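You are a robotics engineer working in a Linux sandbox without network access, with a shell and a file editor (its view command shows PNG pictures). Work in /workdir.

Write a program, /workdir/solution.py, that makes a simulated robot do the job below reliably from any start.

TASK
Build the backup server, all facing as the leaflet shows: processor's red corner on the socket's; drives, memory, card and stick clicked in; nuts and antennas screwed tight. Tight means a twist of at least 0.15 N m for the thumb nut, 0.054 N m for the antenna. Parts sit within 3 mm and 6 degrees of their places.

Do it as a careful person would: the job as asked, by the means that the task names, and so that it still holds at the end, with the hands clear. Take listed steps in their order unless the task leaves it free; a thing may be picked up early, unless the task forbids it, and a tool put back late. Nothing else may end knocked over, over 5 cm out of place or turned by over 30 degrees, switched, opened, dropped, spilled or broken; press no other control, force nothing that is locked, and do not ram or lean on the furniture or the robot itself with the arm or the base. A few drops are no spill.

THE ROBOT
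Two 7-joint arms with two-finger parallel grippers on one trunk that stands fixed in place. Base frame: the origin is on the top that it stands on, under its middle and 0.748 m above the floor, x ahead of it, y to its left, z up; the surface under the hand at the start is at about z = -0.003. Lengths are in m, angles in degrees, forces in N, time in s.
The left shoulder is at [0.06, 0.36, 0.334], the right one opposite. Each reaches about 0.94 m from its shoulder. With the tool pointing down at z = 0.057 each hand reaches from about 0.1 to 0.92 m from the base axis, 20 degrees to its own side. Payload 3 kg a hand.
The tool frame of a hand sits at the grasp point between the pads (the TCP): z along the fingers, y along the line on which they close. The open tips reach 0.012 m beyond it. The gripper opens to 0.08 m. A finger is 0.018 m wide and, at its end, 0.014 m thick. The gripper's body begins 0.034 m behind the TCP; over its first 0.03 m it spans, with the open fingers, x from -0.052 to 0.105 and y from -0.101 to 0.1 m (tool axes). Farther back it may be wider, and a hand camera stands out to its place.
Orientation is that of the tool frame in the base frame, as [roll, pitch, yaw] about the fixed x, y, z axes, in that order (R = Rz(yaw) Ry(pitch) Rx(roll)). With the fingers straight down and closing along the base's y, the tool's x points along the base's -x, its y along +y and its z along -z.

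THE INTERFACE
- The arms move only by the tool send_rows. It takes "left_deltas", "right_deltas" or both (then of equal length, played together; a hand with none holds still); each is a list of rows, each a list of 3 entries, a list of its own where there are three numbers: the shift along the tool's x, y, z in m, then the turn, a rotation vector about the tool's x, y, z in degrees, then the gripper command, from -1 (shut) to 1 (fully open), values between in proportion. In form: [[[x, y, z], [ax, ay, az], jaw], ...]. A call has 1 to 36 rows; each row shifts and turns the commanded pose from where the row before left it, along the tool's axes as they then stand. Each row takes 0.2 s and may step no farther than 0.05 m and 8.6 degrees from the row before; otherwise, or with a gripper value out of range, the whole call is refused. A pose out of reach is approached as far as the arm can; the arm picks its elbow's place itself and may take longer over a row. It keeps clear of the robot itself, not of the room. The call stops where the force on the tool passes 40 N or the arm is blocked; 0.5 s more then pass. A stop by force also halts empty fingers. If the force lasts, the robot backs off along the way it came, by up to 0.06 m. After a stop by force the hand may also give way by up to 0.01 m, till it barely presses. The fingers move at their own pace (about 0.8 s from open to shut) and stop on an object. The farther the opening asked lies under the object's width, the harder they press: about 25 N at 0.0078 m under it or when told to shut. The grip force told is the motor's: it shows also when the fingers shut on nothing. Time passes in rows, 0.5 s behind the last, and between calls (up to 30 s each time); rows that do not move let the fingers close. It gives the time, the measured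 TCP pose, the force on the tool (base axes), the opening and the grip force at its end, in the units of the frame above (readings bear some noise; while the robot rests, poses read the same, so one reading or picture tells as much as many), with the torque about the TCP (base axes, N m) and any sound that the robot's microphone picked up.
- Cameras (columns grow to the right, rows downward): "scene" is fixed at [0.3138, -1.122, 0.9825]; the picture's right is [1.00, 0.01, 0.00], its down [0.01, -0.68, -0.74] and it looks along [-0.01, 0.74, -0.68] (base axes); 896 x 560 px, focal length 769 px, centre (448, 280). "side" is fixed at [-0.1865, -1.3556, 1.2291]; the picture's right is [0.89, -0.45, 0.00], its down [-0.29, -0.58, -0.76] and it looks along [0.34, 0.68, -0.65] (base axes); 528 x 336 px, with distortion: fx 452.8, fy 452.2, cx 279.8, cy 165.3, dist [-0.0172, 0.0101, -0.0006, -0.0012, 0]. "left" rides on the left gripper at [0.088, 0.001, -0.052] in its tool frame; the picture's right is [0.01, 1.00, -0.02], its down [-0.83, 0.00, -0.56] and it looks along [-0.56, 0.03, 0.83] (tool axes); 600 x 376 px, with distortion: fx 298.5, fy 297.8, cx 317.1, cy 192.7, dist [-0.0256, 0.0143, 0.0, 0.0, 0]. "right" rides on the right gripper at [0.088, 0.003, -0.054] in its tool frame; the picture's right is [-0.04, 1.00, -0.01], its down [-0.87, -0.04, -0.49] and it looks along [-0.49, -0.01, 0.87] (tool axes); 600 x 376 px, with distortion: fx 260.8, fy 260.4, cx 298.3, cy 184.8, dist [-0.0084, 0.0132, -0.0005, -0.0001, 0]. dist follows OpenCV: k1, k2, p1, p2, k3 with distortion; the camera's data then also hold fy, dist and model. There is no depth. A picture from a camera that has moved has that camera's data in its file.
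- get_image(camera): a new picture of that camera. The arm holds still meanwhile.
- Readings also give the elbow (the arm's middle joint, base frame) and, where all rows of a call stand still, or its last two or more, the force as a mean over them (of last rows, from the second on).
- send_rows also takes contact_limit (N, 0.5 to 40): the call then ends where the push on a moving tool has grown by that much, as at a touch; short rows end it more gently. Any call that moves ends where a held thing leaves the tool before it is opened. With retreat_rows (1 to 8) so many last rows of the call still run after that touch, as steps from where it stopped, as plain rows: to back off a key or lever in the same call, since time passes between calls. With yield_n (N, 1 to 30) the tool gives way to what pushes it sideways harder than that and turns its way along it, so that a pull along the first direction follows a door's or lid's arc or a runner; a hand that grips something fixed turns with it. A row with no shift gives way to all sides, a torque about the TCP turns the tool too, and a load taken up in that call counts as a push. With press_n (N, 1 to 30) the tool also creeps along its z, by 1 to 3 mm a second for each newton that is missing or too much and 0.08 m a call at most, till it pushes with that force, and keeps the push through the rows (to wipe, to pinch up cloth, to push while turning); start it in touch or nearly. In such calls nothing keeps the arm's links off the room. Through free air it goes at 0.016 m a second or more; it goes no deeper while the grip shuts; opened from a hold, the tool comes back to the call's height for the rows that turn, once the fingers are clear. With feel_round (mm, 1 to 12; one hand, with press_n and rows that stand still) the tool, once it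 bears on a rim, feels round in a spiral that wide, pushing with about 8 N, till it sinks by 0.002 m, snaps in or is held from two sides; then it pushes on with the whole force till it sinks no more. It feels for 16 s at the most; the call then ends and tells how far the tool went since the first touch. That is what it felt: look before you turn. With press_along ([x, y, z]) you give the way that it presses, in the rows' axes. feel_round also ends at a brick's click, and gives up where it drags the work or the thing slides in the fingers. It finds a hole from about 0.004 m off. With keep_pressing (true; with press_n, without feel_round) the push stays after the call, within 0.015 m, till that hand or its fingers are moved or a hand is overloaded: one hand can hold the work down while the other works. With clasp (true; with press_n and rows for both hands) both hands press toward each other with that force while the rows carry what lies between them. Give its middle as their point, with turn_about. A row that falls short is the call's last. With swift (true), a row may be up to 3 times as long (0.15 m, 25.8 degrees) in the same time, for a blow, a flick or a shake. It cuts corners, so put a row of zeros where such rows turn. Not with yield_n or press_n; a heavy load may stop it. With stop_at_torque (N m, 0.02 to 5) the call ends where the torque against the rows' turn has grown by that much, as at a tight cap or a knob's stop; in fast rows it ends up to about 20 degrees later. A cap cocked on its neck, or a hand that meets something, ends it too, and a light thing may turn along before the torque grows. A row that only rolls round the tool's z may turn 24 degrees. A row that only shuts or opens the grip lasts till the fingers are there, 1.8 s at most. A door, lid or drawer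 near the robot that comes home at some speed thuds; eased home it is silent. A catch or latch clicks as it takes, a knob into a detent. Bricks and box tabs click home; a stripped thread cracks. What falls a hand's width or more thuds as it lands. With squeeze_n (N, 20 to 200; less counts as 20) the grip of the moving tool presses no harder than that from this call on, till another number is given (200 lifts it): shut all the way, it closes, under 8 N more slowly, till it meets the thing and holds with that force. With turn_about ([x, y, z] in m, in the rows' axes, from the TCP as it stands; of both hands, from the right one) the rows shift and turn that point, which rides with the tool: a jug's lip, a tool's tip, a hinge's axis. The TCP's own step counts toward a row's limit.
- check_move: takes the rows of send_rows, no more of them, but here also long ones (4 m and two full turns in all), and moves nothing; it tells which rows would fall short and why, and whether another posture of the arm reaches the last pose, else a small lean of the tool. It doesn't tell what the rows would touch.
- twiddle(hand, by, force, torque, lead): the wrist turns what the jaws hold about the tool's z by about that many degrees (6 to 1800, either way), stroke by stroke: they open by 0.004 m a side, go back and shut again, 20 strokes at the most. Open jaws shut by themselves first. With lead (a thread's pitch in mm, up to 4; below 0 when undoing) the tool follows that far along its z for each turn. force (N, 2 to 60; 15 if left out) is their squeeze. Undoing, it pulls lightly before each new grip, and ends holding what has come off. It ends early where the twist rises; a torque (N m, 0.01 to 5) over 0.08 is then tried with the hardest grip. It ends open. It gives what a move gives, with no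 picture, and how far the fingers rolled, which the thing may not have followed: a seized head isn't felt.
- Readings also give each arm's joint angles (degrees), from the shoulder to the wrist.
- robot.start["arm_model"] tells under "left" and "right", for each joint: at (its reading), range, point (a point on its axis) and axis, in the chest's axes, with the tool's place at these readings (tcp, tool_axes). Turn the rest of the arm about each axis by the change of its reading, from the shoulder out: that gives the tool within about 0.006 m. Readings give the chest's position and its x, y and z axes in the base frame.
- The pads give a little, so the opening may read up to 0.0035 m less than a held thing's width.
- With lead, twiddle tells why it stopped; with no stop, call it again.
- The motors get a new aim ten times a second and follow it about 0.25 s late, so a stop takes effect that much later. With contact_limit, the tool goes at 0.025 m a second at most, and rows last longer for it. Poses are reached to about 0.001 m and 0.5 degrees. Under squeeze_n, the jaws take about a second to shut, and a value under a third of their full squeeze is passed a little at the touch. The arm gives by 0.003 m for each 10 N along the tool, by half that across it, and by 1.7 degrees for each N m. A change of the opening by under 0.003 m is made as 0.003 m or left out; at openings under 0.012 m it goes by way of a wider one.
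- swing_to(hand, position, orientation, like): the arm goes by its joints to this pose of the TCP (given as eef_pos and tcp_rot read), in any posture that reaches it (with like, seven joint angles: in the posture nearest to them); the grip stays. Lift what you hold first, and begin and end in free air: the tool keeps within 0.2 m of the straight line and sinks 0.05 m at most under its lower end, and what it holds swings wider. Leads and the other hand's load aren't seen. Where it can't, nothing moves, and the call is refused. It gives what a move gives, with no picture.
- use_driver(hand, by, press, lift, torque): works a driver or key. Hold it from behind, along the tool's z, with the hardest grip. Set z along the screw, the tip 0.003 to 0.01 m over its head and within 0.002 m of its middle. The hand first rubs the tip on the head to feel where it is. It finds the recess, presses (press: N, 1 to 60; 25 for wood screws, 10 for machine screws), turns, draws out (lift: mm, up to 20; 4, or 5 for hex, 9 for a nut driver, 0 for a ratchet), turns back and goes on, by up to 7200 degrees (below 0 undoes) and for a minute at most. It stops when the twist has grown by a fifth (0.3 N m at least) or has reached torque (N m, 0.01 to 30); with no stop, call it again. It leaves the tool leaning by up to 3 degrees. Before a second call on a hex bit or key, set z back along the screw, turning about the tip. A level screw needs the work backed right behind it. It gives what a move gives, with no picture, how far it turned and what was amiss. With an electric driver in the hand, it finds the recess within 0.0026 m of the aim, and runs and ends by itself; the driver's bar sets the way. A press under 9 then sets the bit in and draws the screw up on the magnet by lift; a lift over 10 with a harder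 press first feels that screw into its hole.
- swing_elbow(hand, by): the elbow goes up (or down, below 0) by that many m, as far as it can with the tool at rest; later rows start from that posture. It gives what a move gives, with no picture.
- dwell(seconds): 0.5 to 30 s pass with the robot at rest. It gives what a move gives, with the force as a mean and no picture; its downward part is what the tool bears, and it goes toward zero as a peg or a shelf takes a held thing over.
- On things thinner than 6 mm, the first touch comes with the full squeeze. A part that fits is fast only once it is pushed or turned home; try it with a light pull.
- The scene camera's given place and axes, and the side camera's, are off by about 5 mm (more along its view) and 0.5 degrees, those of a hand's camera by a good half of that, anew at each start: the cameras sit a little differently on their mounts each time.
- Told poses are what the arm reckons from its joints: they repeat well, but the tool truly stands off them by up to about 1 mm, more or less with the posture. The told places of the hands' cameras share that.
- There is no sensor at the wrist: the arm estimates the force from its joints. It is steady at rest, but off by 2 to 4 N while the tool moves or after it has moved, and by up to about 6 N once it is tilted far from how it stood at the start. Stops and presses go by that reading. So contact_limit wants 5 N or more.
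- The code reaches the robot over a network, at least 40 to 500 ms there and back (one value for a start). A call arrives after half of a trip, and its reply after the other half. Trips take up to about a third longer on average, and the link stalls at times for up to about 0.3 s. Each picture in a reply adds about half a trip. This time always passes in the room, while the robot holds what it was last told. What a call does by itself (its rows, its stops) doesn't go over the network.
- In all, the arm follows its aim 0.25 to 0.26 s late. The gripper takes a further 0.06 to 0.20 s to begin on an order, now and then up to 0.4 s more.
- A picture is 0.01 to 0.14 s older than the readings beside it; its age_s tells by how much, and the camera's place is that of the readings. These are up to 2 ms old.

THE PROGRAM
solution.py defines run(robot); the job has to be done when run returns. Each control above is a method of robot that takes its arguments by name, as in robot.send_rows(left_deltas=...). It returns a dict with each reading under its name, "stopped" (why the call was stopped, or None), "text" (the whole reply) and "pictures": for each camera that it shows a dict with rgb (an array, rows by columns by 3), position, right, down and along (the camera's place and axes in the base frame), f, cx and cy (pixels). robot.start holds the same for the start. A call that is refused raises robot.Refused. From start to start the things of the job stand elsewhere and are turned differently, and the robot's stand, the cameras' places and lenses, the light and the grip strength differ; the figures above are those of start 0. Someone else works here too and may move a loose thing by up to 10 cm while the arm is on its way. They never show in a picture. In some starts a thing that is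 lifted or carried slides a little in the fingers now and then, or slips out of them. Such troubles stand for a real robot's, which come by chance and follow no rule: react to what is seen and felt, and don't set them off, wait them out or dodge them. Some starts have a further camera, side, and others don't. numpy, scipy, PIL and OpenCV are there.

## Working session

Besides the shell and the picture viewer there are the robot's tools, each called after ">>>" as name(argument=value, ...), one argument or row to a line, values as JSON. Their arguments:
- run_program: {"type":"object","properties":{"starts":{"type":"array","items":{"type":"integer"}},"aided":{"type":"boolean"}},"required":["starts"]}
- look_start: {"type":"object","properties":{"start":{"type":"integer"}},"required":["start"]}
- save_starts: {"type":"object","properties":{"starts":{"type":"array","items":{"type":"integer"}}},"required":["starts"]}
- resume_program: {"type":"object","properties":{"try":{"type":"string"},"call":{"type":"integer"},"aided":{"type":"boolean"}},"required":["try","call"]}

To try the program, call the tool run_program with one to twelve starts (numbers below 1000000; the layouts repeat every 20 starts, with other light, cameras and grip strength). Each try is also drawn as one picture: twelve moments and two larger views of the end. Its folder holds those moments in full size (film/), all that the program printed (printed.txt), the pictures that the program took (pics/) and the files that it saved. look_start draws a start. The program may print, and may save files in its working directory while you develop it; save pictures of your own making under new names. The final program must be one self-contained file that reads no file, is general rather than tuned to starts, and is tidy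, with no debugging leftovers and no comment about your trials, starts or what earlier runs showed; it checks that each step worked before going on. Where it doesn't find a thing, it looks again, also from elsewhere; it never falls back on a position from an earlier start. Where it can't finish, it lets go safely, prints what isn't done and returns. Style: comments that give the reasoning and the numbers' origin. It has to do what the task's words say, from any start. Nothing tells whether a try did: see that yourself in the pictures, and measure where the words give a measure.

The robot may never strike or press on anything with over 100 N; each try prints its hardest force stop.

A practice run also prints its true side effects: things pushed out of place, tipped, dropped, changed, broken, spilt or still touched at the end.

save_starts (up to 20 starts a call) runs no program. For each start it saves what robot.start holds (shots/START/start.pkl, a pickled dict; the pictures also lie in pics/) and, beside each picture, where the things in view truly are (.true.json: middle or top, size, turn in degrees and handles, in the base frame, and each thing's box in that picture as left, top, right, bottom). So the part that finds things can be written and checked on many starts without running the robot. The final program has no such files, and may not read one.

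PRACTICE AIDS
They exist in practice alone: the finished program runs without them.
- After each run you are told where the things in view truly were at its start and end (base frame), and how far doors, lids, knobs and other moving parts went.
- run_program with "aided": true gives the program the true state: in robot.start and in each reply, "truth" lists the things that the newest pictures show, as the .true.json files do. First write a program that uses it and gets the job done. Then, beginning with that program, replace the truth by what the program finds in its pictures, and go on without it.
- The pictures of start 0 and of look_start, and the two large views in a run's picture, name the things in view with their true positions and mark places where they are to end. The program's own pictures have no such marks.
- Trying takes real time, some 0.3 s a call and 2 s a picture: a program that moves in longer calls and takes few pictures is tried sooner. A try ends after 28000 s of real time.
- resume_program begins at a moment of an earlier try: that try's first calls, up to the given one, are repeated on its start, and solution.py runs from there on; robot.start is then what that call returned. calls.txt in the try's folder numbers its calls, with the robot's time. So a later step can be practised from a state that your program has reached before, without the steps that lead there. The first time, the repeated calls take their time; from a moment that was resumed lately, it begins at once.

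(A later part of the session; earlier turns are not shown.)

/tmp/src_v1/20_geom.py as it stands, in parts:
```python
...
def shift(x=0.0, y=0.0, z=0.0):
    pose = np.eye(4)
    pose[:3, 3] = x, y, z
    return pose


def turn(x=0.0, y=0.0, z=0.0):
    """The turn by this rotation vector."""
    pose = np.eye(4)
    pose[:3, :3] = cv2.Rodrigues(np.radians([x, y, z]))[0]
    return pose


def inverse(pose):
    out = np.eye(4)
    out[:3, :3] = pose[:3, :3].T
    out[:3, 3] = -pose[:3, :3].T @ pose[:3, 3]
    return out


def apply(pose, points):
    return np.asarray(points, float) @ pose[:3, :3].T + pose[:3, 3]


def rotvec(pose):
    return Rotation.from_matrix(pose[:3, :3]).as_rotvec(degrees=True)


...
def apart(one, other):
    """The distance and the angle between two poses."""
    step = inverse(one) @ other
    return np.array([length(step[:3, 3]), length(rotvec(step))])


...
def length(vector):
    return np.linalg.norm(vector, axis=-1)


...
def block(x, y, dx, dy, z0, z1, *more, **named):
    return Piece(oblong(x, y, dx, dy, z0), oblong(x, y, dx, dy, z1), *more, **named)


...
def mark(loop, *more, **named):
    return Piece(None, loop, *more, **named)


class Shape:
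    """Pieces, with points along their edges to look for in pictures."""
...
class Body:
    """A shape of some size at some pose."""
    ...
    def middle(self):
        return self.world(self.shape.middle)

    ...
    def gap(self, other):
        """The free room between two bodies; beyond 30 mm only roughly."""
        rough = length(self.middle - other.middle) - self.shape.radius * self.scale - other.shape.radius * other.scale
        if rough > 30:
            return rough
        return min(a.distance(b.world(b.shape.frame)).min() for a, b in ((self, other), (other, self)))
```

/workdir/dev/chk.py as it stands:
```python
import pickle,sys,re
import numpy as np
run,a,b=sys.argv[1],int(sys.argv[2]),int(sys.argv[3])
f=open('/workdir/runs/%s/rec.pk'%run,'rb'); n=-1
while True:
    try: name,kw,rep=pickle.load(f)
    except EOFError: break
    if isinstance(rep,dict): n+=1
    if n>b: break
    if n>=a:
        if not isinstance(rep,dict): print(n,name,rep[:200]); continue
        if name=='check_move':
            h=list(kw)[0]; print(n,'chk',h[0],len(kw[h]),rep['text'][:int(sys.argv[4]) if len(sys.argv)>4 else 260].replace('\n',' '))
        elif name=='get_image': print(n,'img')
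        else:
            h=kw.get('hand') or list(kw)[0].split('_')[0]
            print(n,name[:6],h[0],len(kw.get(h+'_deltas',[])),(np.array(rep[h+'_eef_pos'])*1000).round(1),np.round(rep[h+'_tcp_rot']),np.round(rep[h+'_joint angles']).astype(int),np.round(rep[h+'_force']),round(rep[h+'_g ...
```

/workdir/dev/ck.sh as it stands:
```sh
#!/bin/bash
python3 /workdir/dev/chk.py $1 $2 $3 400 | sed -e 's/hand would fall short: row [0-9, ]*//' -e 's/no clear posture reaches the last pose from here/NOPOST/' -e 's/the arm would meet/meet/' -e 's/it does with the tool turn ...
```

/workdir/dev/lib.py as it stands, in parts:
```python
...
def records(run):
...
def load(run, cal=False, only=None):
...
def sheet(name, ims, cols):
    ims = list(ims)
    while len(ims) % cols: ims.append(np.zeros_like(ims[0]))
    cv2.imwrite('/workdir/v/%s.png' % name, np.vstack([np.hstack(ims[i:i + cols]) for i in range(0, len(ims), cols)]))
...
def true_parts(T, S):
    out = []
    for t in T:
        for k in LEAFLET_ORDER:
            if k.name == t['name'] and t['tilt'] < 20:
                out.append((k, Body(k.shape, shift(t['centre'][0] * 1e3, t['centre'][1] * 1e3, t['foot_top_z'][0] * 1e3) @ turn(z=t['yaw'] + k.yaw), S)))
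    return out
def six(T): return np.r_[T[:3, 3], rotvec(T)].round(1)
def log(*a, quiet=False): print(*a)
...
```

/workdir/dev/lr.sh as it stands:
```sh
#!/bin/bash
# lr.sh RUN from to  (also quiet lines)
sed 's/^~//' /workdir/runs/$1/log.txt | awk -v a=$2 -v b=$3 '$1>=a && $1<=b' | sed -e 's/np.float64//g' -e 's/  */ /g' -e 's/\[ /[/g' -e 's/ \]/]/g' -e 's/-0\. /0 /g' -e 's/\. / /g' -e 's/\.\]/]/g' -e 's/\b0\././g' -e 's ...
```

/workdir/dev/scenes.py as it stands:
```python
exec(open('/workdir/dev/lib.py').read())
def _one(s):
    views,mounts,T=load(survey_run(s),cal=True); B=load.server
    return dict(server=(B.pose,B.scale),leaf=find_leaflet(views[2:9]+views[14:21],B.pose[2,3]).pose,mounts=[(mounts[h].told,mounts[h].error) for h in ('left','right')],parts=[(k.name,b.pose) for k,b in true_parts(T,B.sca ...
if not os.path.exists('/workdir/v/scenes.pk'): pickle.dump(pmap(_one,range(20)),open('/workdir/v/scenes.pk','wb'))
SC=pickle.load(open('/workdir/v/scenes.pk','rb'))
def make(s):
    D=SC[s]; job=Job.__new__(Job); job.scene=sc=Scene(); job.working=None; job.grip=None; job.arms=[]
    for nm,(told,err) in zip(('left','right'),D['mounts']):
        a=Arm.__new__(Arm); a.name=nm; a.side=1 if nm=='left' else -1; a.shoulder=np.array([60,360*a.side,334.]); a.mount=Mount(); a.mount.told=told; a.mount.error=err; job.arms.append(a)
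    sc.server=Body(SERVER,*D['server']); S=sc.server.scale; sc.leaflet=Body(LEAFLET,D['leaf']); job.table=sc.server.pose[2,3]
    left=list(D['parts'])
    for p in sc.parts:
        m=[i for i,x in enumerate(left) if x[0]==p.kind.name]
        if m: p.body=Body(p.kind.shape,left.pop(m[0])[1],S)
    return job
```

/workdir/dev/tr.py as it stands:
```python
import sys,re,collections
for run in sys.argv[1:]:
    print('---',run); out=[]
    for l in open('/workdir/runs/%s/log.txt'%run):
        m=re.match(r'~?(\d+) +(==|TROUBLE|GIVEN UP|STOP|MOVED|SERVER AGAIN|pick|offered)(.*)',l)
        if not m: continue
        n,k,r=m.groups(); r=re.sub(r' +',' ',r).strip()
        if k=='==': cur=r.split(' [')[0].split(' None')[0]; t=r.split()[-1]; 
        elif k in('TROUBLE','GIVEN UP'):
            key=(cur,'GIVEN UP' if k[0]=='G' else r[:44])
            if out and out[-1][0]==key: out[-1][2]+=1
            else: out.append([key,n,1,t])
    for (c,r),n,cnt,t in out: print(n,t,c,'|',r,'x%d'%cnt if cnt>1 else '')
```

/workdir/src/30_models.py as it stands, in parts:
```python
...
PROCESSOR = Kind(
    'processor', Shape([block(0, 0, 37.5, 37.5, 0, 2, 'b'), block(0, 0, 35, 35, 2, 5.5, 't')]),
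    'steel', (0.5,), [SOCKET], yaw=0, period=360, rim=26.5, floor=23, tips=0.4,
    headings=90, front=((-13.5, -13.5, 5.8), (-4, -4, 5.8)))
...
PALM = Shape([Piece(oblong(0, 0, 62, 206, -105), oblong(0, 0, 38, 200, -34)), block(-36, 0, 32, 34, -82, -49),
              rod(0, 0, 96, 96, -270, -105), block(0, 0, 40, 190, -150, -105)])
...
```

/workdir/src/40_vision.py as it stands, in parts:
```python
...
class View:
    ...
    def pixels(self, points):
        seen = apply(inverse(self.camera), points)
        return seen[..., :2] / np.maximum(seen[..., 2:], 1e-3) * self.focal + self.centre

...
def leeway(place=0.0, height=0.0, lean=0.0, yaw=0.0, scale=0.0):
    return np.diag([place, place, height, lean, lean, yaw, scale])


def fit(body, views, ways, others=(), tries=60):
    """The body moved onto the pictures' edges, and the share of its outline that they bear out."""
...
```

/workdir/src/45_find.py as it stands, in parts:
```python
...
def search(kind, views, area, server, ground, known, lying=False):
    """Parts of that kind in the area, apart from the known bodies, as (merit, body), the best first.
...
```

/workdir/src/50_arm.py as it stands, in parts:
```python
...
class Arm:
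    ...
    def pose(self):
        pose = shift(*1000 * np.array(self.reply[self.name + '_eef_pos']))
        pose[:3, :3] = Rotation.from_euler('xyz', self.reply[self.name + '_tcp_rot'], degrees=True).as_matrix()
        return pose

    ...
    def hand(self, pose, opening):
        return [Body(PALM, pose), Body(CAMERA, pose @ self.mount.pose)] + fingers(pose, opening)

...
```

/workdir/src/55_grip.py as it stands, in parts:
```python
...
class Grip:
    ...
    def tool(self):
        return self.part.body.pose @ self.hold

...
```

```bash
cd /workdir && cat > /tmp/t.py <<'E'
exec(open('/workdir/dev/lib.py').read())
import re
rows=[]
for run in sorted(glob.glob('/workdir/runs/01[3456]_*')):
    if not os.path.exists(run+'/rec.pk'): continue
    f=open(run+'/rec.pk','rb')
    while True:
        try: name,kw,rep=pickle.load(f)
        except Exception: break
        if not isinstance(rep,dict): continue
        if 'left_eef_pos' in rep: st=rep
        if name!='check_move': continue
        m=re.search(r'\(row (\d+): ([^;]*); short by ([\d.]+) m and ([\d.]+)',rep['text'])
        if not m: continue
        h=list(kw)[0].split('_')[0]; T=shift(*np.array(st[h+'_eef_pos'])*1000); T[:3,:3]=Rotation.from_euler('xyz',st[h+'_tcp_rot'],degrees=True).as_matrix(); Ts=[T]
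        for mv,ro,_ in kw[h+'_deltas']: Ts.append(Ts[-1]@shift(*np.array(mv)*1000)@turn(*ro))
        k=int(m[1]); a,b=Ts[k-1],Ts[k]; d=apart(a,b); fr=np.clip(1-float(m[3])*1000/max(d[0],1e-3),0,1)
        P=shift(*(b-a)[:3,3]*fr)@a@turn(*rotvec(inverse(a)@b)*fr)
        rows.append((m[2],h,P,float(m[3]),float(m[4]),d,st[('left' if h=='right' else 'right')+'_joint angles'][0]))
pickle.dump(rows,open('/tmp/bounds.pk','wb'))
import collections; print(collections.Counter(r[0] for r in rows))
seen=set()
for why in ("the arm would meet the robot's body","the arm would meet the other arm"):
  print(why)
  for w,h,P,s,sa,d,j in rows:
    if w!=why: continue
    key=(h,tuple((P[:3,3]/25).round()),tuple((P[:3,2]*2.2).round()),tuple((abs(P[:3,1])*1.5).round()))
    if key in seen: continue
    seen.add(key); pts=apply(P,PALM.frame); out=[]
    for c in ((60,360),(60,-360),(0,0)):
        r=length(pts[:,:2]-c); i=r.argmin(); out.append((round(r[i]),round(pts[i,2]),c[1]))
    print(h[0],P[:3,3].round().astype(int),'wrist',(P[:3,3]-207*P[:3,2]).round().astype(int),'near',min(out),'low',round(pts[:,2].min()),int(s*1000),int(sa))
print('stretched')
out=[]
for w,h,P,s,sa,d,j in rows:
    if 'stretched' in w:
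        v=np.array([60,360 if h=='left' else -360,334])-(P[:3,3]-207*P[:3,2]); a=v@P[:3,2]; out.append(np.hypot(a,length(v-a*P[:3,2])-88))
print(np.percentile(out,[0,10,50,90,100]))
E
python3 /tmp/t.py | sed 's/  */ /g' | cut -c1-400
```

```text
Counter({'the arm would meet the other arm': 643, "the arm would meet the robot's body": 213, 'the arm is stretched': 178, 'joint 2, 7 at its end (1 is at the shoulder)': 23, 'joint 1 at its end (1 is at the shoulder)': 23, 'joint 7 at its end (1 is at the shoulder)': 9, 'joint 1, 3 at its end (1 is at the shoulder)': 7, 'joint 5 at its end (1 is at the shoulder)': 7, 'joint 6 at its end (1 is at 
the arm would meet the robot's body
r [222 318 119] wrist [222 318 326] near (60, 224, 360) low 153 19 0
r [243 353 117] wrist [243 353 324] near (78, 222, 360) low 151 20 0
r [234 314 150] wrist [191 140 254] near (83, 184, 360) low 130 32 0
r [234 314 131] wrist [213 171 279] near (85, 179, 360) low 129 12 0
r [234 314 119] wrist [234 189 285] near (88, 174, 360) low 118 43 3
r [234 314 108] wrist [255 217 289] near (91, 164, 360) low 106 32 3
l [234 314 138] wrist [203 118 197] near (92, 152, 360) low 100 18 0
l [234 314 135] wrist [301 501 192] near (90, 150, 360) low 103 15 0
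l [234 314 124] wrist [219 125 208] near (96, 150, 360) low 93 4 0
l [235 314 109] wrist [311 486 195] near (94, 135, 360) low 79 33 5
r [120 247 169] wrist [299 241 273] near (84, 202, 360) low 169 11 0
r [120 247 158] wrist [241 198 319] near (76, 220, 360) low 149 44 0
r [120 247 155] wrist [132 127 323] near (111, 226, 360) low 163 40 0
r [120 247 153] wrist [216 170 320] near (77, 227, 360) low 135 39 0
l [119 247 160] wrist [317 232 218] near (92, 199, 360) low 140 15 0
r [248 198 340] wrist [ 85 148 457] near (97, 470, 0) low 297 9 2
r [228 208 340] wrist [123 135 503] near (109, 527, 0) low 312 29 7
l [243 27 172] wrist [243 27 379] near (137, 277, 0) low 206 12 1
l [243 27 172] wrist [243 27 379] near (147, 277, 0) low 206 26 6
l [255 52 172] wrist [255 52 379] near (156, 277, 0) low 206 21 5
l [258 61 172] wrist [258 61 379] near (160, 277, 0) low 206 12 1
l [243 26 172] wrist [243 26 379] near (191, 221, 0) low 206 13 7
r [ 364 -232 122] wrist [ 352 -236 328] near (267, 388, -360) low 153 39 4
r [ 362 -231 122] wrist [ 355 -234 328] near (271, 201, -360) low 154 41 3
r [ 322 -214 122] wrist [ 323 -215 329] near (246, 171, -360) low 155 39 4
r [ 367 -243 121] wrist [ 344 -252 327] near (250, 384, -360) low 150 32 5
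r [ 358 -239 121] wrist [ 354 -241 328] near (266, 202, -360) low 154 42 3
the arm would meet the other arm
r [222 318 159] wrist [222 319 366] near (64, 264, 360) low 193 25 0
l [ 231 -431 316] wrist [ 230 -360 511] near (68, 403, -360) low 341 18 0
l [ 231 -431 297] wrist [ 228 -387 499] near (69, 391, -360) low 324 82 0
l [ 231 -431 340] wrist [ 230 -327 519] near (68, 420, -360) low 356 42 0
l [ 296 -293 313] wrist [ 296 -293 520] near (139, 418, -360) low 347 24 2
l [ 291 -296 338] wrist [ 290 -296 545] near (136, 443, -360) low 372 11 2
l [ 246 -286 200] wrist [ 244 -286 407] near (145, 282, -360) low 234 23 5
l [ 229 -302 238] wrist [ 264 -302 442] near (133, 295, -360) low 268 33 0
l [ 256 -275 191] wrist [ 256 -275 398] near (114, 297, -360) low 225 38 1
l [ 269 -261 191] wrist [ 269 -261 398] near (126, 296, -360) low 225 19 8
l [ 251 -280 191] wrist [ 251 -280 398] near (148, 296, -360) low 225 31 3
l [ 263 -267 206] wrist [ 263 -267 413] near (123, 311, -360) low 240 6 0
l [ 244 -288 206] wrist [ 244 -288 413] near (143, 255, -360) low 240 20 4
l [ 244 -288 206] wrist [ 244 -288 413] near (145, 255, -360) low 240 20 3
l [ 287 -380 241] wrist [ 286 -371 447] near (179, 510, -360) low 270 20 0
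l [ 287 -380 240] wrist [ 285 -343 444] near (121, 340, -360) low 270 19 0
l [ 287 -380 190] wrist [ 320 -362 394] near (197, 301, -360) low 213 48 1
l [ 287 -380 231] wrist [ 285 -343 435] near (121, 331, -360) low 260 10 0
l [ 279 -290 271] wrist [ 297 -301 477] near (129, 382, -360) low 299 13 9
l [ 287 -380 169] wrist [ 320 -363 373] near (182, 225, -360) low 193 27 1
l [ 282 -316 271] wrist [ 315 -321 475] near (143, 392, -360) low 288 16 16
l [ 258 -214 270] wrist [ 274 -234 475] near (141, 374, -360) low 298 16 10
l [ 254 -209 271] wrist [ 287 -251 471] near (141, 373, -360) low 292 11 7
l [ 243 -197 217] wrist [ 238 -198 424] near (136, 319, -360) low 248 5 2
l [ 251 -214 217] wrist [ 251 -208 424] near (135, 323, -360) low 250 8 1
l [ 309 -323 216] wrist [ 258 -330 417] near (141, 467, -360) low 233 12 6
l [ 327 -355 216] wrist [ 296 -359 421] near (182, 476, -360) low 244 7 3
l [ 237 -238 270] wrist [ 251 -254 475] near (131, 381, -360) low 294 8 7
l [ 294 -320 268] wrist [ 295 -320 475] near (133, 373, -360) low 302 3 3
l [ 232 -231 268] wrist [ 233 -232 475] near (127, 373, -360) low 302 18 18
l [ 275 -234 200] wrist [ 300 -354 366] near (136, 297, -360) low 189 12 2
l [ 294 -203 200] wrist [ 299 -335 359] near (157, 324, -360) low 193 11 2
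l [ 269 -244 200] wrist [ 303 -340 380] near (135, 308, -360) low 193 38 7
l [ 312 -170 200] wrist [ 298 -309 352] near (176, 312, -360) low 197 12 2
l [ 258 -259 200] wrist [ 255 -199 398] near (127, 244, -360) low 214 19 8
l [ 259 -258 200] wrist [ 304 -325 390] near (131, 318, -360) low 197 21 4
l [ 258 -259 200] wrist [ 301 -294 399] near (136, 322, -360) low 207 19 4
l [ 258 -259 200] wrist [ 265 -217 402] near (127, 245, -360) low 217 21 9
l [ 266 -248 200] wrist [ 298 -373 362] near (120, 283, -360) low 198 10 5
l [ 288 -215 200] wrist [ 299 -350 356] near (143, 250, -360) low 173 10 5
l [ 245 -276 200] wrist [ 299 -384 368] near (105, 233, -360) low 207 15 7
l [ 246 -275 200] wrist [ 294 -270 401] near (127, 257, -360) low 209 39 10
l [ 287 -215 200] wrist [ 298 -351 356] near (142, 250, -360) low 173 9 5
l [ 284 -318 339] wrist [ 303 -216 518] near (136, 385, -360) low 351 39 7
l [ 281 -321 330] wrist [ 310 -355 532] near (128, 376, -360) low 345 47 10
l [ 277 -322 339] wrist [ 308 -278 538] near (127, 389, -360) low 353 31 7
r [131 228 200] wrist [265 220 358] near (83, 246, 360) low 203 22 6
r [149 195 200] wrist [151 127 396] near (112, 256, 360) low 209 14 8
r [122 243 201] wrist [216 169 369] near (78, 274, 360) low 183 4 1
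r [175 229 340] wrist [197 154 532] near (108, 397, 360) low 346 59 18
r [124 245 340] wrist [178 140 510] near (81, 422, 360) low 313 6 2
r [211 215 340] wrist [ 30 165 427] near (96, 436, 360) low 274 11 3
r [161 233 340] wrist [206 159 528] near (117, 402, 360) low 340 45 13
r [138 240 340] wrist [131 124 511] near (89, 425, 360) low 311 20 6
r [180 226 340] wrist [ 46 147 475] near (83, 504, 0) low 293 65 24
r [165 231 340] wrist [166 139 525] near (110, 415, 360) low 325 49 14
r [169 230 340] wrist [ 67 139 495] near (78, 515, 0) low 302 53 18
r [158 234 340] wrist [ 98 130 509] near (90, 535, 0) low 309 41 13
r [231 206 340] wrist [ 90 141 477] near (91, 494, 0) low 301 32 9
r [189 224 340] wrist [155 137 525] near (125, 476, 360) low 324 74 22
r [209 216 340] wrist [140 132 516] near (119, 546, 0) low 318 8 2
r [159 233 340] wrist [234 183 526] near (117, 412, 360) low 329 43 14
r [126 237 200] wrist [282 236 336] near (82, 239, 360) low 193 12 3
r [134 241 340] wrist [126 123 509] near (85, 426, 360) low 309 16 5
r [161 232 340] wrist [161 137 523] near (107, 417, 360) low 323 45 12
r [230 207 340] wrist [ 88 141 476] near (90, 493, 0) low 301 31 8
r [132 242 340] wrist [291 237 473] near (91, 376, 360) low 331 14 1
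r [132 242 340] wrist [277 230 487] near (88, 382, 360) low 337 14 2
r [130 243 340] wrist [262 219 498] near (84, 389, 360) low 342 12 2
l [ 219 -354 317] wrist [ 324 -348 495] near (160, 355, -360) low 332 24 1
l [ 205 -360 303] wrist [ 339 -353 461] near (153, 341, -360) low 306 4 0
l [ 295 -316 341] wrist [ 286 -144 456] near (147, 385, -360) low 331 19 2
l [ 202 -363 303] wrist [ 337 -354 460] near (150, 341, -360) low 306 4 0
l [ 211 -358 313] wrist [ 307 -355 496] near (128, 381, -360) low 331 19 4
l [ 240 -339 325] wrist [ 316 -335 518] near (175, 440, -360) low 349 6 0
l [ 258 -327 325] wrist [ 315 -325 524] near (183, 439, -360) low 352 27 5
l [ 284 -308 325] wrist [ 307 -370 521] near (130, 415, -360) low 349 18 3
l [ 430 -119 341] wrist [ 431 -119 548] near (334, 447, -360) low 375 16 1
l [ 404 -146 341] wrist [ 405 -146 548] near (313, 446, -360) low 375 21 1
l [ 389 -161 341] wrist [ 390 -161 548] near (291, 447, -360) low 375 43 5
l [ 397 -153 341] wrist [ 398 -153 548] near (334, 447, 0) low 375 11 2
l [ 401 -301 340] wrist [ 402 -301 547] near (298, 446, -360) low 374 10 0
l [ 405 -297 340] wrist [ 406 -296 547] near (246, 446, -360) low 373 16 1
l [ 425 -279 340] wrist [ 426 -278 547] near (319, 390, -360) low 374 43 6
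l [ 415 -288 340] wrist [ 449 -283 544] near (317, 398, -360) low 365 30 4
l [ 461 -245 340] wrist [ 446 -102 489] near (322, 374, -360) low 330 10 1
l [ 445 -261 340] wrist [ 432 -141 508] near (300, 374, -360) low 340 70 6
l [ 407 -295 340] wrist [ 401 -230 537] near (253, 379, -360) low 360 19 2
l [ 288 -380 201] wrist [ 305 -373 407] near (130, 243, -360) low 225 60 1
l [ 386 -314 340] wrist [ 449 -299 537] near (317, 455, -360) low 365 33 2
l [ 288 -380 261] wrist [ 309 -342 463] near (130, 303, -360) low 278 40 0
l [ 288 -380 288] wrist [ 302 -304 480] near (129, 325, -360) low 301 27 0
l [ 405 -297 340] wrist [ 395 -201 523] near (251, 424, -360) low 341 16 3
l [ 406 -297 340] wrist [ 469 -284 537] near (315, 404, -360) low 359 17 2
l [ 288 -380 221] wrist [ 290 -375 428] near (123, 327, -360) low 253 79 4
l [ 489 -214 340] wrist [ 430 -220 539] near (332, 585, -360) low 363 11 0
l [ 443 -263 340] wrist [ 381 -269 538] near (271, 585, -360) low 354 67 9
l [ 463 -206 340] wrist [ 454 -116 526] near (335, 378, -360) low 348 60 6
l [ 462 -207 340] wrist [448 -77 501] near (337, 377, -360) low 334 59 6
l [ 317 -445 245] wrist [ 307 -365 435] near (149, 330, -360) low 268 23 0
l [ 317 -445 300] wrist [ 308 -341 479] near (148, 379, -360) low 316 39 0
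l [ 317 -445 251] wrist [ 272 -382 443] near (153, 494, -360) low 246 30 0
l [ 317 -445 275] wrist [ 288 -366 464] near (142, 350, -360) low 290 14 0
l [ 368 -438 310] wrist [ 354 -335 490] near (196, 387, -360) low 329 49 0
l [ 411 -405 340] wrist [ 393 -276 501] near (237, 408, -360) low 349 11 1
l [ 368 -438 314] wrist [ 354 -335 494] near (196, 391, -360) low 331 53 0
l [ 426 -392 340] wrist [ 409 -264 502] near (251, 418, -360) low 341 31 5
l [ 523 -296 340] wrist [ 406 -314 510] near (274, 534, -360) low 351 40 2
l [ 368 -438 271] wrist [ 270 -397 449] near (143, 482, -360) low 263 10 0
l [ 517 -303 340] wrist [ 399 -320 509] near (268, 535, -360) low 333 31 3
l [ 368 -438 289] wrist [ 308 -365 474] near (185, 519, -360) low 275 28 0
l [ 368 -438 261] wrist [ 270 -398 439] near (143, 472, -360) low 253 39 0
l [ 368 -438 270] wrist [ 279 -378 448] near (150, 485, -360) low 255 9 0
l [ 368 -438 291] wrist [ 337 -353 477] near (222, 529, -360) low 277 30 0
l [ 379 -396 319] wrist [ 366 -295 499] near (208, 397, -360) low 337 27 2
l [ 439 -347 340] wrist [ 420 -208 492] near (273, 390, -360) low 343 54 4
l [ 427 -422 340] wrist [ 406 -291 499] near (251, 402, -360) low 354 11 1
l [ 419 -429 307] wrist [ 401 -325 485] near (244, 381, -360) low 326 46 0
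l [ 419 -429 298] wrist [ 321 -366 469] near (189, 503, -360) low 278 37 0
l [ 558 -287 340] wrist [ 436 -303 507] near (308, 532, -360) low 332 31 3
l [ 418 -429 281] wrist [ 295 -380 440] near (161, 464, -360) low 260 20 0
l [ 418 -429 310] wrist [ 376 -337 490] near (259, 539, -360) low 290 50 0
l [ 418 -429 319] wrist [ 365 -334 495] near (227, 420, -360) low 321 58 0
l [ 414 -400 314] wrist [ 398 -298 493] near (241, 389, -360) low 333 52 0
l [ 416 -287 340] wrist [ 400 -140 485] near (268, 390, -360) low 317 31 6
l [ 413 -290 340] wrist [ 400 -167 506] near (263, 402, -360) low 329 27 5
l [ 265 -355 308] wrist [ 310 -358 510] near (181, 421, -360) low 337 9 0
l [ 265 -355 274] wrist [ 333 -355 469] near (195, 389, -360) low 296 15 0
l [ 265 -356 167] wrist [ 308 -358 369] near (163, 226, -360) low 196 31 0
stretched
[714.09 717.51 720.63 721.69 722.69]
```

```bash
cd /workdir && cat dev/probes.py; dev/lr.sh 016_start31 640 745 150 | grep -v found | tail -12; grep -E '^~?[67][0-9][0-9] +option' runs/016_start31/log.txt | tail -1;  dev/ck.sh 016_start31 700 745 | grep -E 'touch|force|chk' | sed 's/send_r//' | cut -c1-105 | tail -15
```

```text
exec(open('/workdir/dev/lib.py').read())
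def T(rep,h):
    T=shift(*np.array(rep[h+'_eef_pos'])*1000); T[:3,:3]=Rotation.from_euler('xyz',rep[h+'_tcp_rot'],degrees=True).as_matrix(); return T
for arg in sys.argv[1:]:
    run,a,b,ref=arg.split(','); R=records('/workdir/runs/'+run); P=pickle.load(open('/workdir/runs/'+run+'/cal.pk','rb'))[0]
    h=list(R[int(ref)][1])[0].split('_')[0]; T0=T(R[int(ref)][2],h); print(arg,h,'lean',round(180-lean_of(T0))); out=[]
    for n in range(int(a),int(b)+1):
        name,kw,rep=R[n]
        if 'contact_limit' in kw or (isinstance(rep,dict) and rep.get('stopped')):
            d=(T(rep,h)-T0)[:3,3]@P[:3,:3]; f=np.array(rep[h+'_force'])@P[:3,:3]
            out.append('%s(%.1f %.1f %.1f|%.0f %.0f %.0f%s)'%('' if 'contact_limit' in kw else 'UP',*d,*f,'s' if rep['stopped'] else ''))
    print(' '.join(out).replace('-0 ','0 '))
685 entered 13 [-.3 -.6 .6] [-.5 -.6 .6] [-.2 -1 1.3]
695 pushed 10 ((2.7), 24) ((1.3), 22) ((.7), 22) [-3.7 -.3] [.1 .1 .7 -.6 -.1 .3] snap
698 == coin cell [158 162 11] 642s
706 located 2 [-1.9 .9 0 0 0 3.2] .45 [-.4 -.1 .7] y-3 t0 
709 pre .46 [-.4 -.1 .7] y-3 t0
711 width 2.1 3.0 38.8 [0 2.4 -.1]
714 held [.4 .1 1.1 0 -.2 -0] .08 .17 true [.5 -.2 .6] y1 t1 
714 server 1 [-.1 0 .5 0 0 -.1] .45
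716 held [.3 0 1.6 0 -.1 0] .04 .13 true [.5 -.4 1] y1 t1 
716 server 2 [-.1 -.2 .4 0 0 -0] .49
744 STOP  5 (right hand):  at 40 N  [249 -134 44]
744 TROUBLE  5 (right hand):  at 40 N (t
796   option (121, np.float64(31.4)) right w 3 lean 0
700 chk r 32 ok
701 chk r 21 ok
704 chk r 11 ok
718  r 9 [249.3 -134.5 42.8] [-179 0 -116] [-69 -16 138 165 74 10 -67] [1 1 4] 2.1 9 touch
724  r 4 [248.2 -133.3 43.2] [-179 0 -116] [-65 -17 135 165 75 12 -67] [-2 0 3] 2.1 4 touch
742  r 5 [248 -135.4 43.2] [-180 0 -116] [-65 -17 134 165 75 12 -68] [-1 2 4] 2.1 5 touch
744  r 5 [248.8 -134 43.8] [-179 0 -116] [-64 -17 134 165 74 12 -67] [-1 3 4] 2.1 5 the force on the tool
```

```bash
cd /workdir && python3 dev/probes.py 016_start31,716,745,718; python3 - <<'E'
exec(open('/workdir/dev/lib.py').read())
R=records('runs/016_start31'); print(R[744][2]['stopped'])
for n in (716,):
    print([(t['name'],np.round(np.array(t['centre'])*1e3,1).tolist(),t['yaw']) for t in R[n][2]['truth'] if 'cell' in t['name'] or 'server' in t['name']])
E
dev/lr.sh 016_start31 909 1000 150 | grep -E 'entered|pushed|seated'; dev/ck.sh 016_start31 950 990 | grep touch | tail -3; dev/lr.sh 016_start31 3604 3627 120 | tail -5;  dev/lr.sh 016_start31 2735 2746 120 | tail -4
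```

```text
016_start31,716,745,718 right lean 1
(0.0 0.0 0.0|0 2 4s) (-0.9 -0.7 -0.5|-2 -1 9) (0.1 -0.6 -0.4|0 -1 11) (-1.5 0.6 0.4|-2 0 3s) (-0.1 -0.6 -0.5|0 -1 12) (0.2 1.3 -0.5|-1 -2 12) (-1.4 -0.0 -0.5|-3 0 13) (1.0 -1.0 -0.3|0 -3 15) (-1.1 1.4 -0.3|-2 0 11) (-1.2 -1.1 -0.4|-3 -1 10) (0.8 0.5 -0.1|-2 -3 12) (-2.0 0.6 -0.1|0 -1 11) (-0.8 -1.4 0.4|-1 1 4s) (-0.7 0.2 1.0|-2 2 4s)
stopped in row 5 (right hand): the force on the tool passed its limit at 40 N (the readings are from after the stop); the commanded pose is now the measured one
[('backup server', [279.0, -97.0, 33.0], -26.0), ('coin cell', [250.0, -133.0, 48.0], -25.0)]
923 entered 4 [-.6 -1.3 -.9] [-1.6 -.8 -1.3] [.1 -.4 -1.3]
937 seated [.3 -1.3 .2] 1.2 .43 true [-1.6 -.7 1.3] y1 t175
952 pushed 3 ((.2), 1) ((.1), 4) ((.0), 7) [-.9 1.6] [-.9 -.5 0 .9 -.6 -.1] 
961 seated [-.1 -1.4 .4] .8 .47 true [-1.5 -.6 1.4] y1 t178
992 entered 1 [.2 -.5 -2.8]
3625 held [.4 -.1 -1.4 -.3 0 -.1] .75 .8 true [-.3 -.4 -.8] y0 t1 
3625 server 1 [-3.8 -.2 -.3 0 0 -.1] .38
3626 STOP  10 (right hand):  at 52 N  [308 -115 174]
3626 TROUBLE  10 (right hand):  at 52 N (
3627 == hard drive [307 -113 197] 3592s
2737 pre .3 [3.3 24.9 14.4] y0 t58
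2743 located 2 [.4 .2 2 1.8 -1.7 -.3] .3 [4.5 26.5 11.5] y0 t57 
2745 STOP  6 (right hand):  at 40 N  [394 -353 36]
2745 TROUBLE  6 (right hand):  at 40 N (t
```

```bash
cd /workdir && python3 - <<'E'
exec(open('/workdir/dev/lib.py').read())
R=records('runs/016_start31'); P,S=pickle.load(open('runs/016_start31/cal.pk','rb'))[:2]; print(six(P),S)
for t in R[716][2]['truth']:
    if 'centre' in t and length(np.array(t['centre'][:2])*1e3-[250,-134])<190: print(t['name'],np.round(np.array(t['centre'])*1e3).tolist(),t.get('foot_top_z'),t['yaw'],t['tilt'])
E
dev/ck.sh 016_start31 921 927 | cut -c1-130; dev/ck.sh 016_start31 946 952 | cut -c1-130; for r in 015_start21 015_start33 016_start39 016_start33; do grep -A14 '== coin' runs/$r/log.txt | grep -E 'option|entered|pushed' | cut -c1-90| sed 's/np.float64//g'; done
```

```text
[279.6 -96.   -5.1   0.    0.  -25.7] 0.9333394402862012
backup server [279.0, -97.0, 33.0] [-0.005, 0.071] -26.0 0
coin cell [250.0, -133.0, 48.0] [0.038, 0.057] -25.0 1
processor [200.0, -96.0, 21.0] [0.017, 0.026] -26.0 7
memory module [231.0, -18.0, 30.0] [0.015, 0.045] 155.0 0
network card [284.0, -57.0, 38.0] [0.015, 0.06] -26.0 8
921 send_r r 4 [250.1 -133.9 43.6] [-179 0 -116] [-35 -40 111 163 91 37 -73] [0 1 6] 2.1 4 touch
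922 send_r r 3 [248.8 -132.9 47.2] [-180 0 -116] [-34 -40 110 164 89 37 -72] [-2 -1 7] 2.1 
923 send_r r 5 [249.1 -133 41.9] [-179 0 -116] [-35 -41 112 163 91 36 -73] [-3 -1 13] 2.1 
924 send_r r 5 [249.6 -133.1 42.5] [-178 1 -116] [-34 -41 112 163 92 35 -72] [-1 2 6] 2.1 4 touch
925 send_r r 2 [249.9 -133.2 42 ] [-178 1 -116] [-35 -41 112 163 92 35 -73] [-2 2 7] 2.1 
926 send_r r 2 [249.8 -133 42.3] [-178 1 -116] [-35 -41 112 163 92 35 -73] [-4 2 13] 2.1 
927 send_r r 2 [249.8 -132.9 42.2] [-178 1 -116] [-35 -41 112 163 92 35 -73] [-4 2 16] 2.1 
946 send_r l 36 [249.9 -134.1 120.3] [-179 -1 64] [96 19 -26 130 15 34 -57] [-2 -0 1] 9.1 
947 send_r l 8 [249.1 -134.4 55.6] [-179 -0 64] [92 28 -21 129 23 28 -64] [1 -2 1] 9.1 
949 send_r l 5 [249.4 -134.7 37 ] [-179 -1 64] [91 31 -20 128 24 26 -64] [-1 -3 2] 9.1 
950 send_r l 1 [249.4 -134.6 37 ] [-179 -1 64] [91 31 -20 128 24 26 -64] [0 -1 1] 2.1 
951 send_r l 2 [249.4 -134.6 36.9] [-179 -1 64] [91 31 -20 128 24 26 -64] [-0 0 4] 2.1 
952 send_r l 2 [249.4 -134.6 36.8] [-179 -1 64] [91 31 -20 128 24 25 -64] [-1 2 7] 2.1 
208   option (52, (35.5)) right w 3 lean 20 20 strain 0 0 twist -43 -75
236   option (25, (19.3)) right w 50 lean 0 0 strain 0 0 twist -24 18
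201   option (45, (35.1)) right w 3 lean 20 20 strain 0 0 twist -33 19
229   option (24, (19.1)) right w 49 lean 0 0 strain 0 0 twist -11 -57
259   option (65, (30.7)) left w 3 lean 20
281   entered 1 [ 0.3 -0.4 -2.5]
282   pushed 1 ((-0.1), 6) [-0.8  1.6] [-0.2 -0.1 -0.1 -0.   0.1 -0.1] 
~291   option (18, (18.2)) left w 47 lean 0
673   option (45, (36.9)) left w 3 lean 20
757   option (45, (34.5)) left w 3 lean 20
779   entered 1 [-0.2  0.1 -3.1]
```

```bash
cd /workdir && python3 - <<'E'
exec(open('/workdir/dev/scenes.py').read())
views,mounts,T=load('runs/016_start31',cal=True,only=[716]); R=records('runs/016_start31')
job=make(11); a=job.arms[1]; a.mount=mounts['right']
st=R[925][2]; P=shift(*np.array(st['right_eef_pos'])*1000); P[:3,:3]=Rotation.from_euler('xyz',st['right_tcp_rot'],degrees=True).as_matrix()
print(six(job.scene.server.pose), six(a.mount.pose))
for nm,h in zip(('palm','cam','f1','f2'),a.hand(P,2.1)):
    print(nm,sorted([(round(float(h.gap(p.body)),1),p.kind.name,p.body.middle.round().tolist()) for p in job.scene.parts])[:2],h.gap(job.scene.server).round(1))
for n in (925,926,927,928,929):
    st=R[n][2]; F=np.array(st['right_force']); M=np.array(st['right_ft_torque']); print(F@P[:3,:3],M@P[:3,:3],(np.cross(F,M)/(F@F)*1000)@P[:3,:3])
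E
```

```text
[279.3 -96.9  -5.2  -0.    0.  -25.5] [ 90.4   1.7 -48.4 -26.3 -29.8  92.3]
palm [(50.4, 'hard drive', [317.0, -350.0, 50.0]), (50.8, 'hard drive', [244.0, -362.0, 50.0])] 3.1
cam [(71.7, 'hard drive', [203.0, -362.0, 50.0]), (73.6, 'hard drive', [244.0, -362.0, 50.0])] 60.8
f1 [(148.8, 'hard drive', [244.0, -362.0, 50.0]), (150.6, 'hard drive', [317.0, -350.0, 50.0])] 1.7
f2 [(131.3, 'hard drive', [317.0, -350.0, 50.0]), (137.0, 'hard drive', [244.0, -362.0, 50.0])] 8.6
[-0.79  1.97 -7.46] [ 0.18  0.07 -0.08] [  5.32 -23.09  -6.66]
[ -0.16   3.9  -12.74] [ 0.15  0.04 -0.04] [  1.58 -10.89  -3.35]
[  0.24   4.22 -16.36] [ 0.06  0.05 -0.01] [ 2.63 -3.29 -0.81]
[-0.76  2.28 -5.07] [ 0.25  0.19 -0.04] [ 27.4  -41.03 -22.52]
[-0.76  2.28 -5.07] [ 0.24  0.18 -0.04] [ 26.69 -38.86 -21.44]
```

```bash
cd /workdir && grep -E 'located|pre |seated|held' runs/016_start39/log.txt | head -6 | cut -c1-110; grep -E 'located|pre |seated|held' runs/015_start21/log.txt | head -5 | cut -c1-110; cat > /tmp/t.py <<'E'
exec(open('/workdir/dev/lib.py').read())
ims=[]
for run,rng in (('016_start39',range(98,135)),('015_start21',range(98,135))):
    views,mounts,T=load('/workdir/runs/'+run,cal=True,only=rng)
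    for v in views[:7]:
        t=[t for t in v.truth if t['name']=='processor']
        if not t: continue
        c=np.array(t[0]['centre'])*1e3; u=v.pixels(c); d=length(c-v.eye); sc=200/(62*v.focal[0]/d)
        im=cv2.resize((255*(v.rgb[:,:,::-1]/255)**.7).astype(np.uint8),None,fx=sc,fy=sc,interpolation=cv2.INTER_CUBIC)
        ims.append(np.ascontiguousarray(cv2.getRectSubPix(im,(250,220),tuple(u*sc))[::-1,::-1]))
sheet('a',ims[:12],4)
E
python3 /tmp/t.py
```

```text
~105   located 2 [-0.3 -0.8  1.3  0.3  0.1 -0.1] 0.66 [ 0.6 -0.3 -0.1] y0 t0 [1.01, -0.0, -0.0, -0.01]
~108   pre 0.68 [ 0.6 -0.3 -0.1] y0 t0
113   held [ 5.4 -0.1 -2.1 -0.2 -2.4  0.4] 0.51 0.67 true [ 1.2 -0.   0. ] y0 t1 SLID
115   held [ 2.7 -0.  -1.8 -0.1 -1.   0.1] 0.62 0.68 true [-4.   0.5  2.4] y-1 t2 
127   seated [0.2 0.2 1.9] 2.0 0.43 true [-3.9  0.3  2.4] y0 t6
~138   located 2 [-0.2 -0.   0.8  0.7  0.1  0.1] 0.59 [-0.6  1.  -0.4] y0 t0 
108   located 2 [-0.5  0.1 -0.2  0.3  0.1  0.2] 0.64 [ 0.7 -0.   0.4] y0 t0 [1.21, 0.0, 0.0, -0.0]
111   pre [ 0.7 -0.   0.4] y0 t0
116   held [ 0.8 -0.   0.4 -0.1 -0.2  0.2] 0.64 true [1.2 0.1 1. ] y0 t0 37.400000000000006
131   located 2 [-0.2 -1.5 -0.7 -1.   0.  -0.2] 0.81 [0.1 1.1 1. ] y-1 t0 
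134   pre [0.1 1.1 1. ] y-1 t0
```

View /workdir/v/a.png

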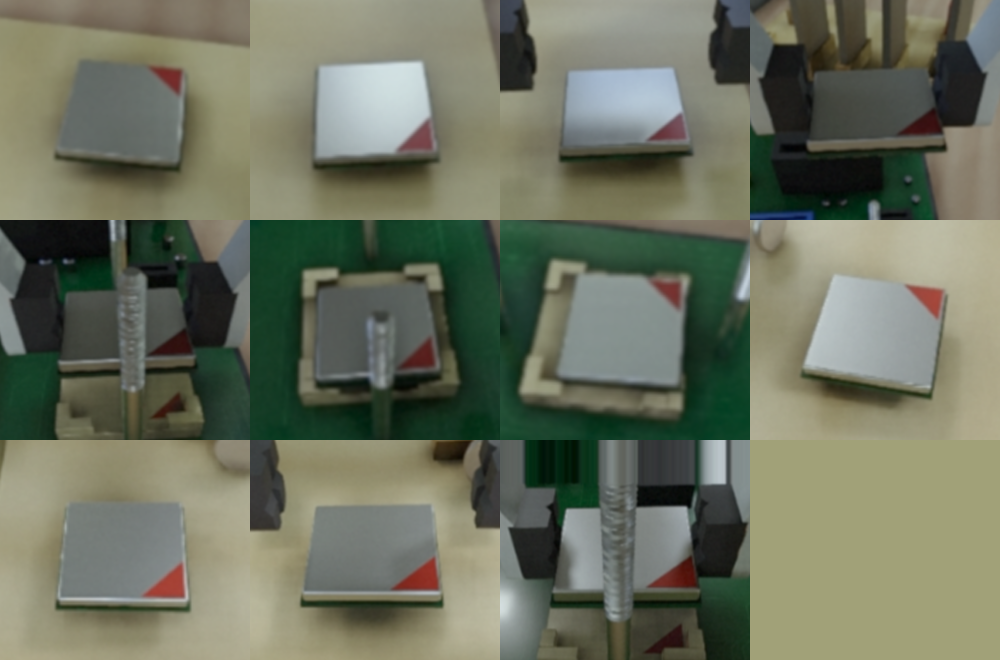

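```bash
cd /workdir && cat > dev/closeups.py <<'E'
# cache of the near views before each grasp: v/closeups.pk = [(run, kind name, call of 'located', call of 'pre')]
exec(open('/workdir/dev/lib.py').read())
import re
def closeups(run,name):
    out=[]; cur=None; loc=None
    for l in open(run+'/log.txt'):
        m=re.match(r'~?(\d+) +(==|located 2|pre)(.*)',l)
        if not m: continue
        if m[2]=='==': cur=m[3].strip().split(' [')[0]; loc=None
        elif m[2][0]=='l': loc=int(m[1])
        elif loc and cur==name: out.append((loc,int(m[1])))
    return out
def near_views(run,kind,most=1):
    res=[]
    for loc,pre in closeups(run,kind.name)[:most]:
        views,mounts,T=load(run,cal=True,only=range(loc-6,pre+1)); views=views[-3:]; S=load.server
        P=[b for k,b in true_parts([t for t in views[-1].truth if 'centre' in t],S.scale) if k is kind]
        if P:
            b=min(P,key=lambda b:length((b.middle-views[-1].tool[:3,3])[:2]))
            if length((b.middle-views[-1].tool[:3,3])[:2])<10: res.append((views,b,S))
    return res
RUNS=[r for r in sorted(glob.glob('/workdir/runs/0*')) if int(r.split('/')[-1][:3])>=14 and os.path.exists(r+'/cal.pk') and os.path.exists(r+'/log.txt')]
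E
cat > /tmp/t.py <<'E'
exec(open('/workdir/dev/closeups.py').read())
D=[x for r in RUNS for x in near_views(r,PROCESSOR)]; print(len(D))
def shape(p):
    w,zt,a,L,zb,wb=p
    return Shape([block(0,0,wb,wb,0,zb,'b'),block(0,0,w,w,zb,zt,'tb'),mark([(-a,-a,zt),(-a+L,-a,zt),(-a,-a+L,zt)])])
def ev(p,show=False):
    sh=shape(p); tot=0
    for views,b,S in D:
        f,s=fit(Body(sh,b.pose,b.scale),views,leeway(.7,.7,.1,1),tries=10); tot+=s
        if show: print(six(inverse(b.pose)@f.pose),round(s,2),round((f.pose[2,3]-S.pose[2,3])/S.scale,1))
    return tot/len(D)
p=np.array([35,5.5,17,12,2,37.5]); best=ev(p); print(best)
for st in (.6,.3):
    for i in list(range(5))*2:
        for d in (st,-st):
            q=p.copy(); q[i]+=d; e=ev(q)
            if e>best: p,best=q,e; break
print(p,best); ev(p,True)
E
python3 /tmp/t.py
```

```text
6
0.6288311751132981
[34.7  4.9 17.  12.   2.  37.5] 0.668757414472736
[-1.5  0.8  0.3  0.1 -0.1  0.4] 0.66 18.2
[ 0.1 -0.   0.1  0.1  0.1 -0.2] 0.64 17.9
[-0.1 -0.8  1.9 -0.   0.  -0.6] 0.65 19.0
[-0.1  0.1  0.1 -0.1 -0.1  0.2] 0.73 17.9
[ 0.  -0.6  1.4 -0.1  0.  -0.5] 0.66 19.1
[-0.1  0.2  0.8 -0.  -0.   0.1] 0.67 17.8
```

```bash
cd /workdir && python3 dev/tr.py 016_start33 016_start39| cut -c1-90; python3 dev/slides.py 015_start33 016_start33 | cut -c1-160 | head -20; grep -h thud runs/016_start33/log.txt | cut -c1-130
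```

```text
--- 016_start33
127 107s processor | it is not home 
164 180s processor | stopped in row 5 (right hand): the force on  
182 236s processor | stopped in row 4 (right hand): the force on  
218 269s processor | it is not home 
303 308s processor | no hand gets at it x3
305 392s processor | GIVEN UP 
387 399s memory module | stopped in row 5 (right hand): the force on  
554 670s network card | it did not click x3
826 1001s heat sink | it is not home x5
1026 1274s cooling fan | stopped in row 10 (left hand): the held thin 
1076 1301s cooling fan | it is not home 
1149 1360s cooling fan | stopped in row 4 (right hand): the force on  
1173 1463s cooling fan | the server is not where it was 
1242 1493s cooling fan | stopped in row 4 (right hand): the force on  
1325 1580s cooling fan | it is not home 
1364 1693s cooling fan | the server is not where it was 
1364 1693s cooling fan | GIVEN UP 
1432 2049s thumb nut | it did not come tight 
1448 2466s thumb nut | no hand gets at it x6
1453 2473s thumb nut | GIVEN UP 
1541 2483s antenna | stopped in row 29 (right hand): the held thi 
1679 2565s antenna | the fingers met something 
1759 2713s antenna | the arm has no room for the strokes 
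1762 2713s antenna | the hand fell short 
1766 2859s antenna | row 1 steps farther than a row can; nothing  x3
1774 2866s antenna | GIVEN UP 
1790 2871s antenna | no hand gets at it x7
1868 2885s antenna | GIVEN UP 
1869 2888s boot stick | no hand gets at it 
1869 2888s boot stick | GIVEN UP 
1908 2888s hard drive | no hand gets at it 
1915 2901s hard drive | row 1 steps farther than a row can; nothing  x6
1950 2922s hard drive | GIVEN UP 
2002 2927s hard drive | no hand gets at it 
2008 2940s hard drive | row 1 steps farther than a row can; nothing  x6
2038 2959s hard drive | GIVEN UP 
2093 2964s hard drive | no hand gets at it 
2098 2977s hard drive | row 1 steps farther than a row can; nothing  x6
2123 2996s hard drive | GIVEN UP 
2178 3000s hard drive | no hand gets at it x3
2273 3033s hard drive | row 1 steps farther than a row can; nothing  x4
2288 3044s hard drive | GIVEN UP 
--- 016_start39
353 482s cooling fan | it is not home x7
572 766s cooling fan | GIVEN UP 
577 816s thumb nut | no hand gets at it 
577 816s thumb nut | GIVEN UP 
597 816s thumb nut | the fingers met something x7
735 988s thumb nut | GIVEN UP 
768 1022s antenna | it did not come tight x6
923 3139s antenna | the arm has no room for the strokes 
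923 3139s antenna | GIVEN UP 
962 3477s antenna | the grip shut on nothing 
1041 3878s antenna | it is nowhere to be seen x6
1426 4282s antenna | GIVEN UP 
1464 4372s boot stick | stopped in row 2 (right hand): the force on  
1486 4435s boot stick | the fingers did not close on it x6
1536 4530s boot stick | GIVEN UP 
--- 015_start33
274 cooling fan  5s [0. 0. 4.] t1
356 boot stick LOST after 5.2s at [ 344. -238.  299.] from [ 366. -519.   60.]
grasps 12 held s 228
--- 016_start33
1024 cooling fan LOST after 4.0s at [433. 208. 169.] from [422. 264.  20.]
1539 antenna LOST after 8.2s at [ 323. -214.  245.] from [ 560. -512.   96.]
grasps 27 held s 1166
515   STOP None thud [ 348. -166.  196.]
1026   STOP stopped in row 10 (left hand): the held thing left the tool; the commanded pose is now the measured one thud [433. 208
1541   STOP stopped in row 29 (right hand): the held thing left the tool; the commanded pose is now the measured one thud [ 323. -
```

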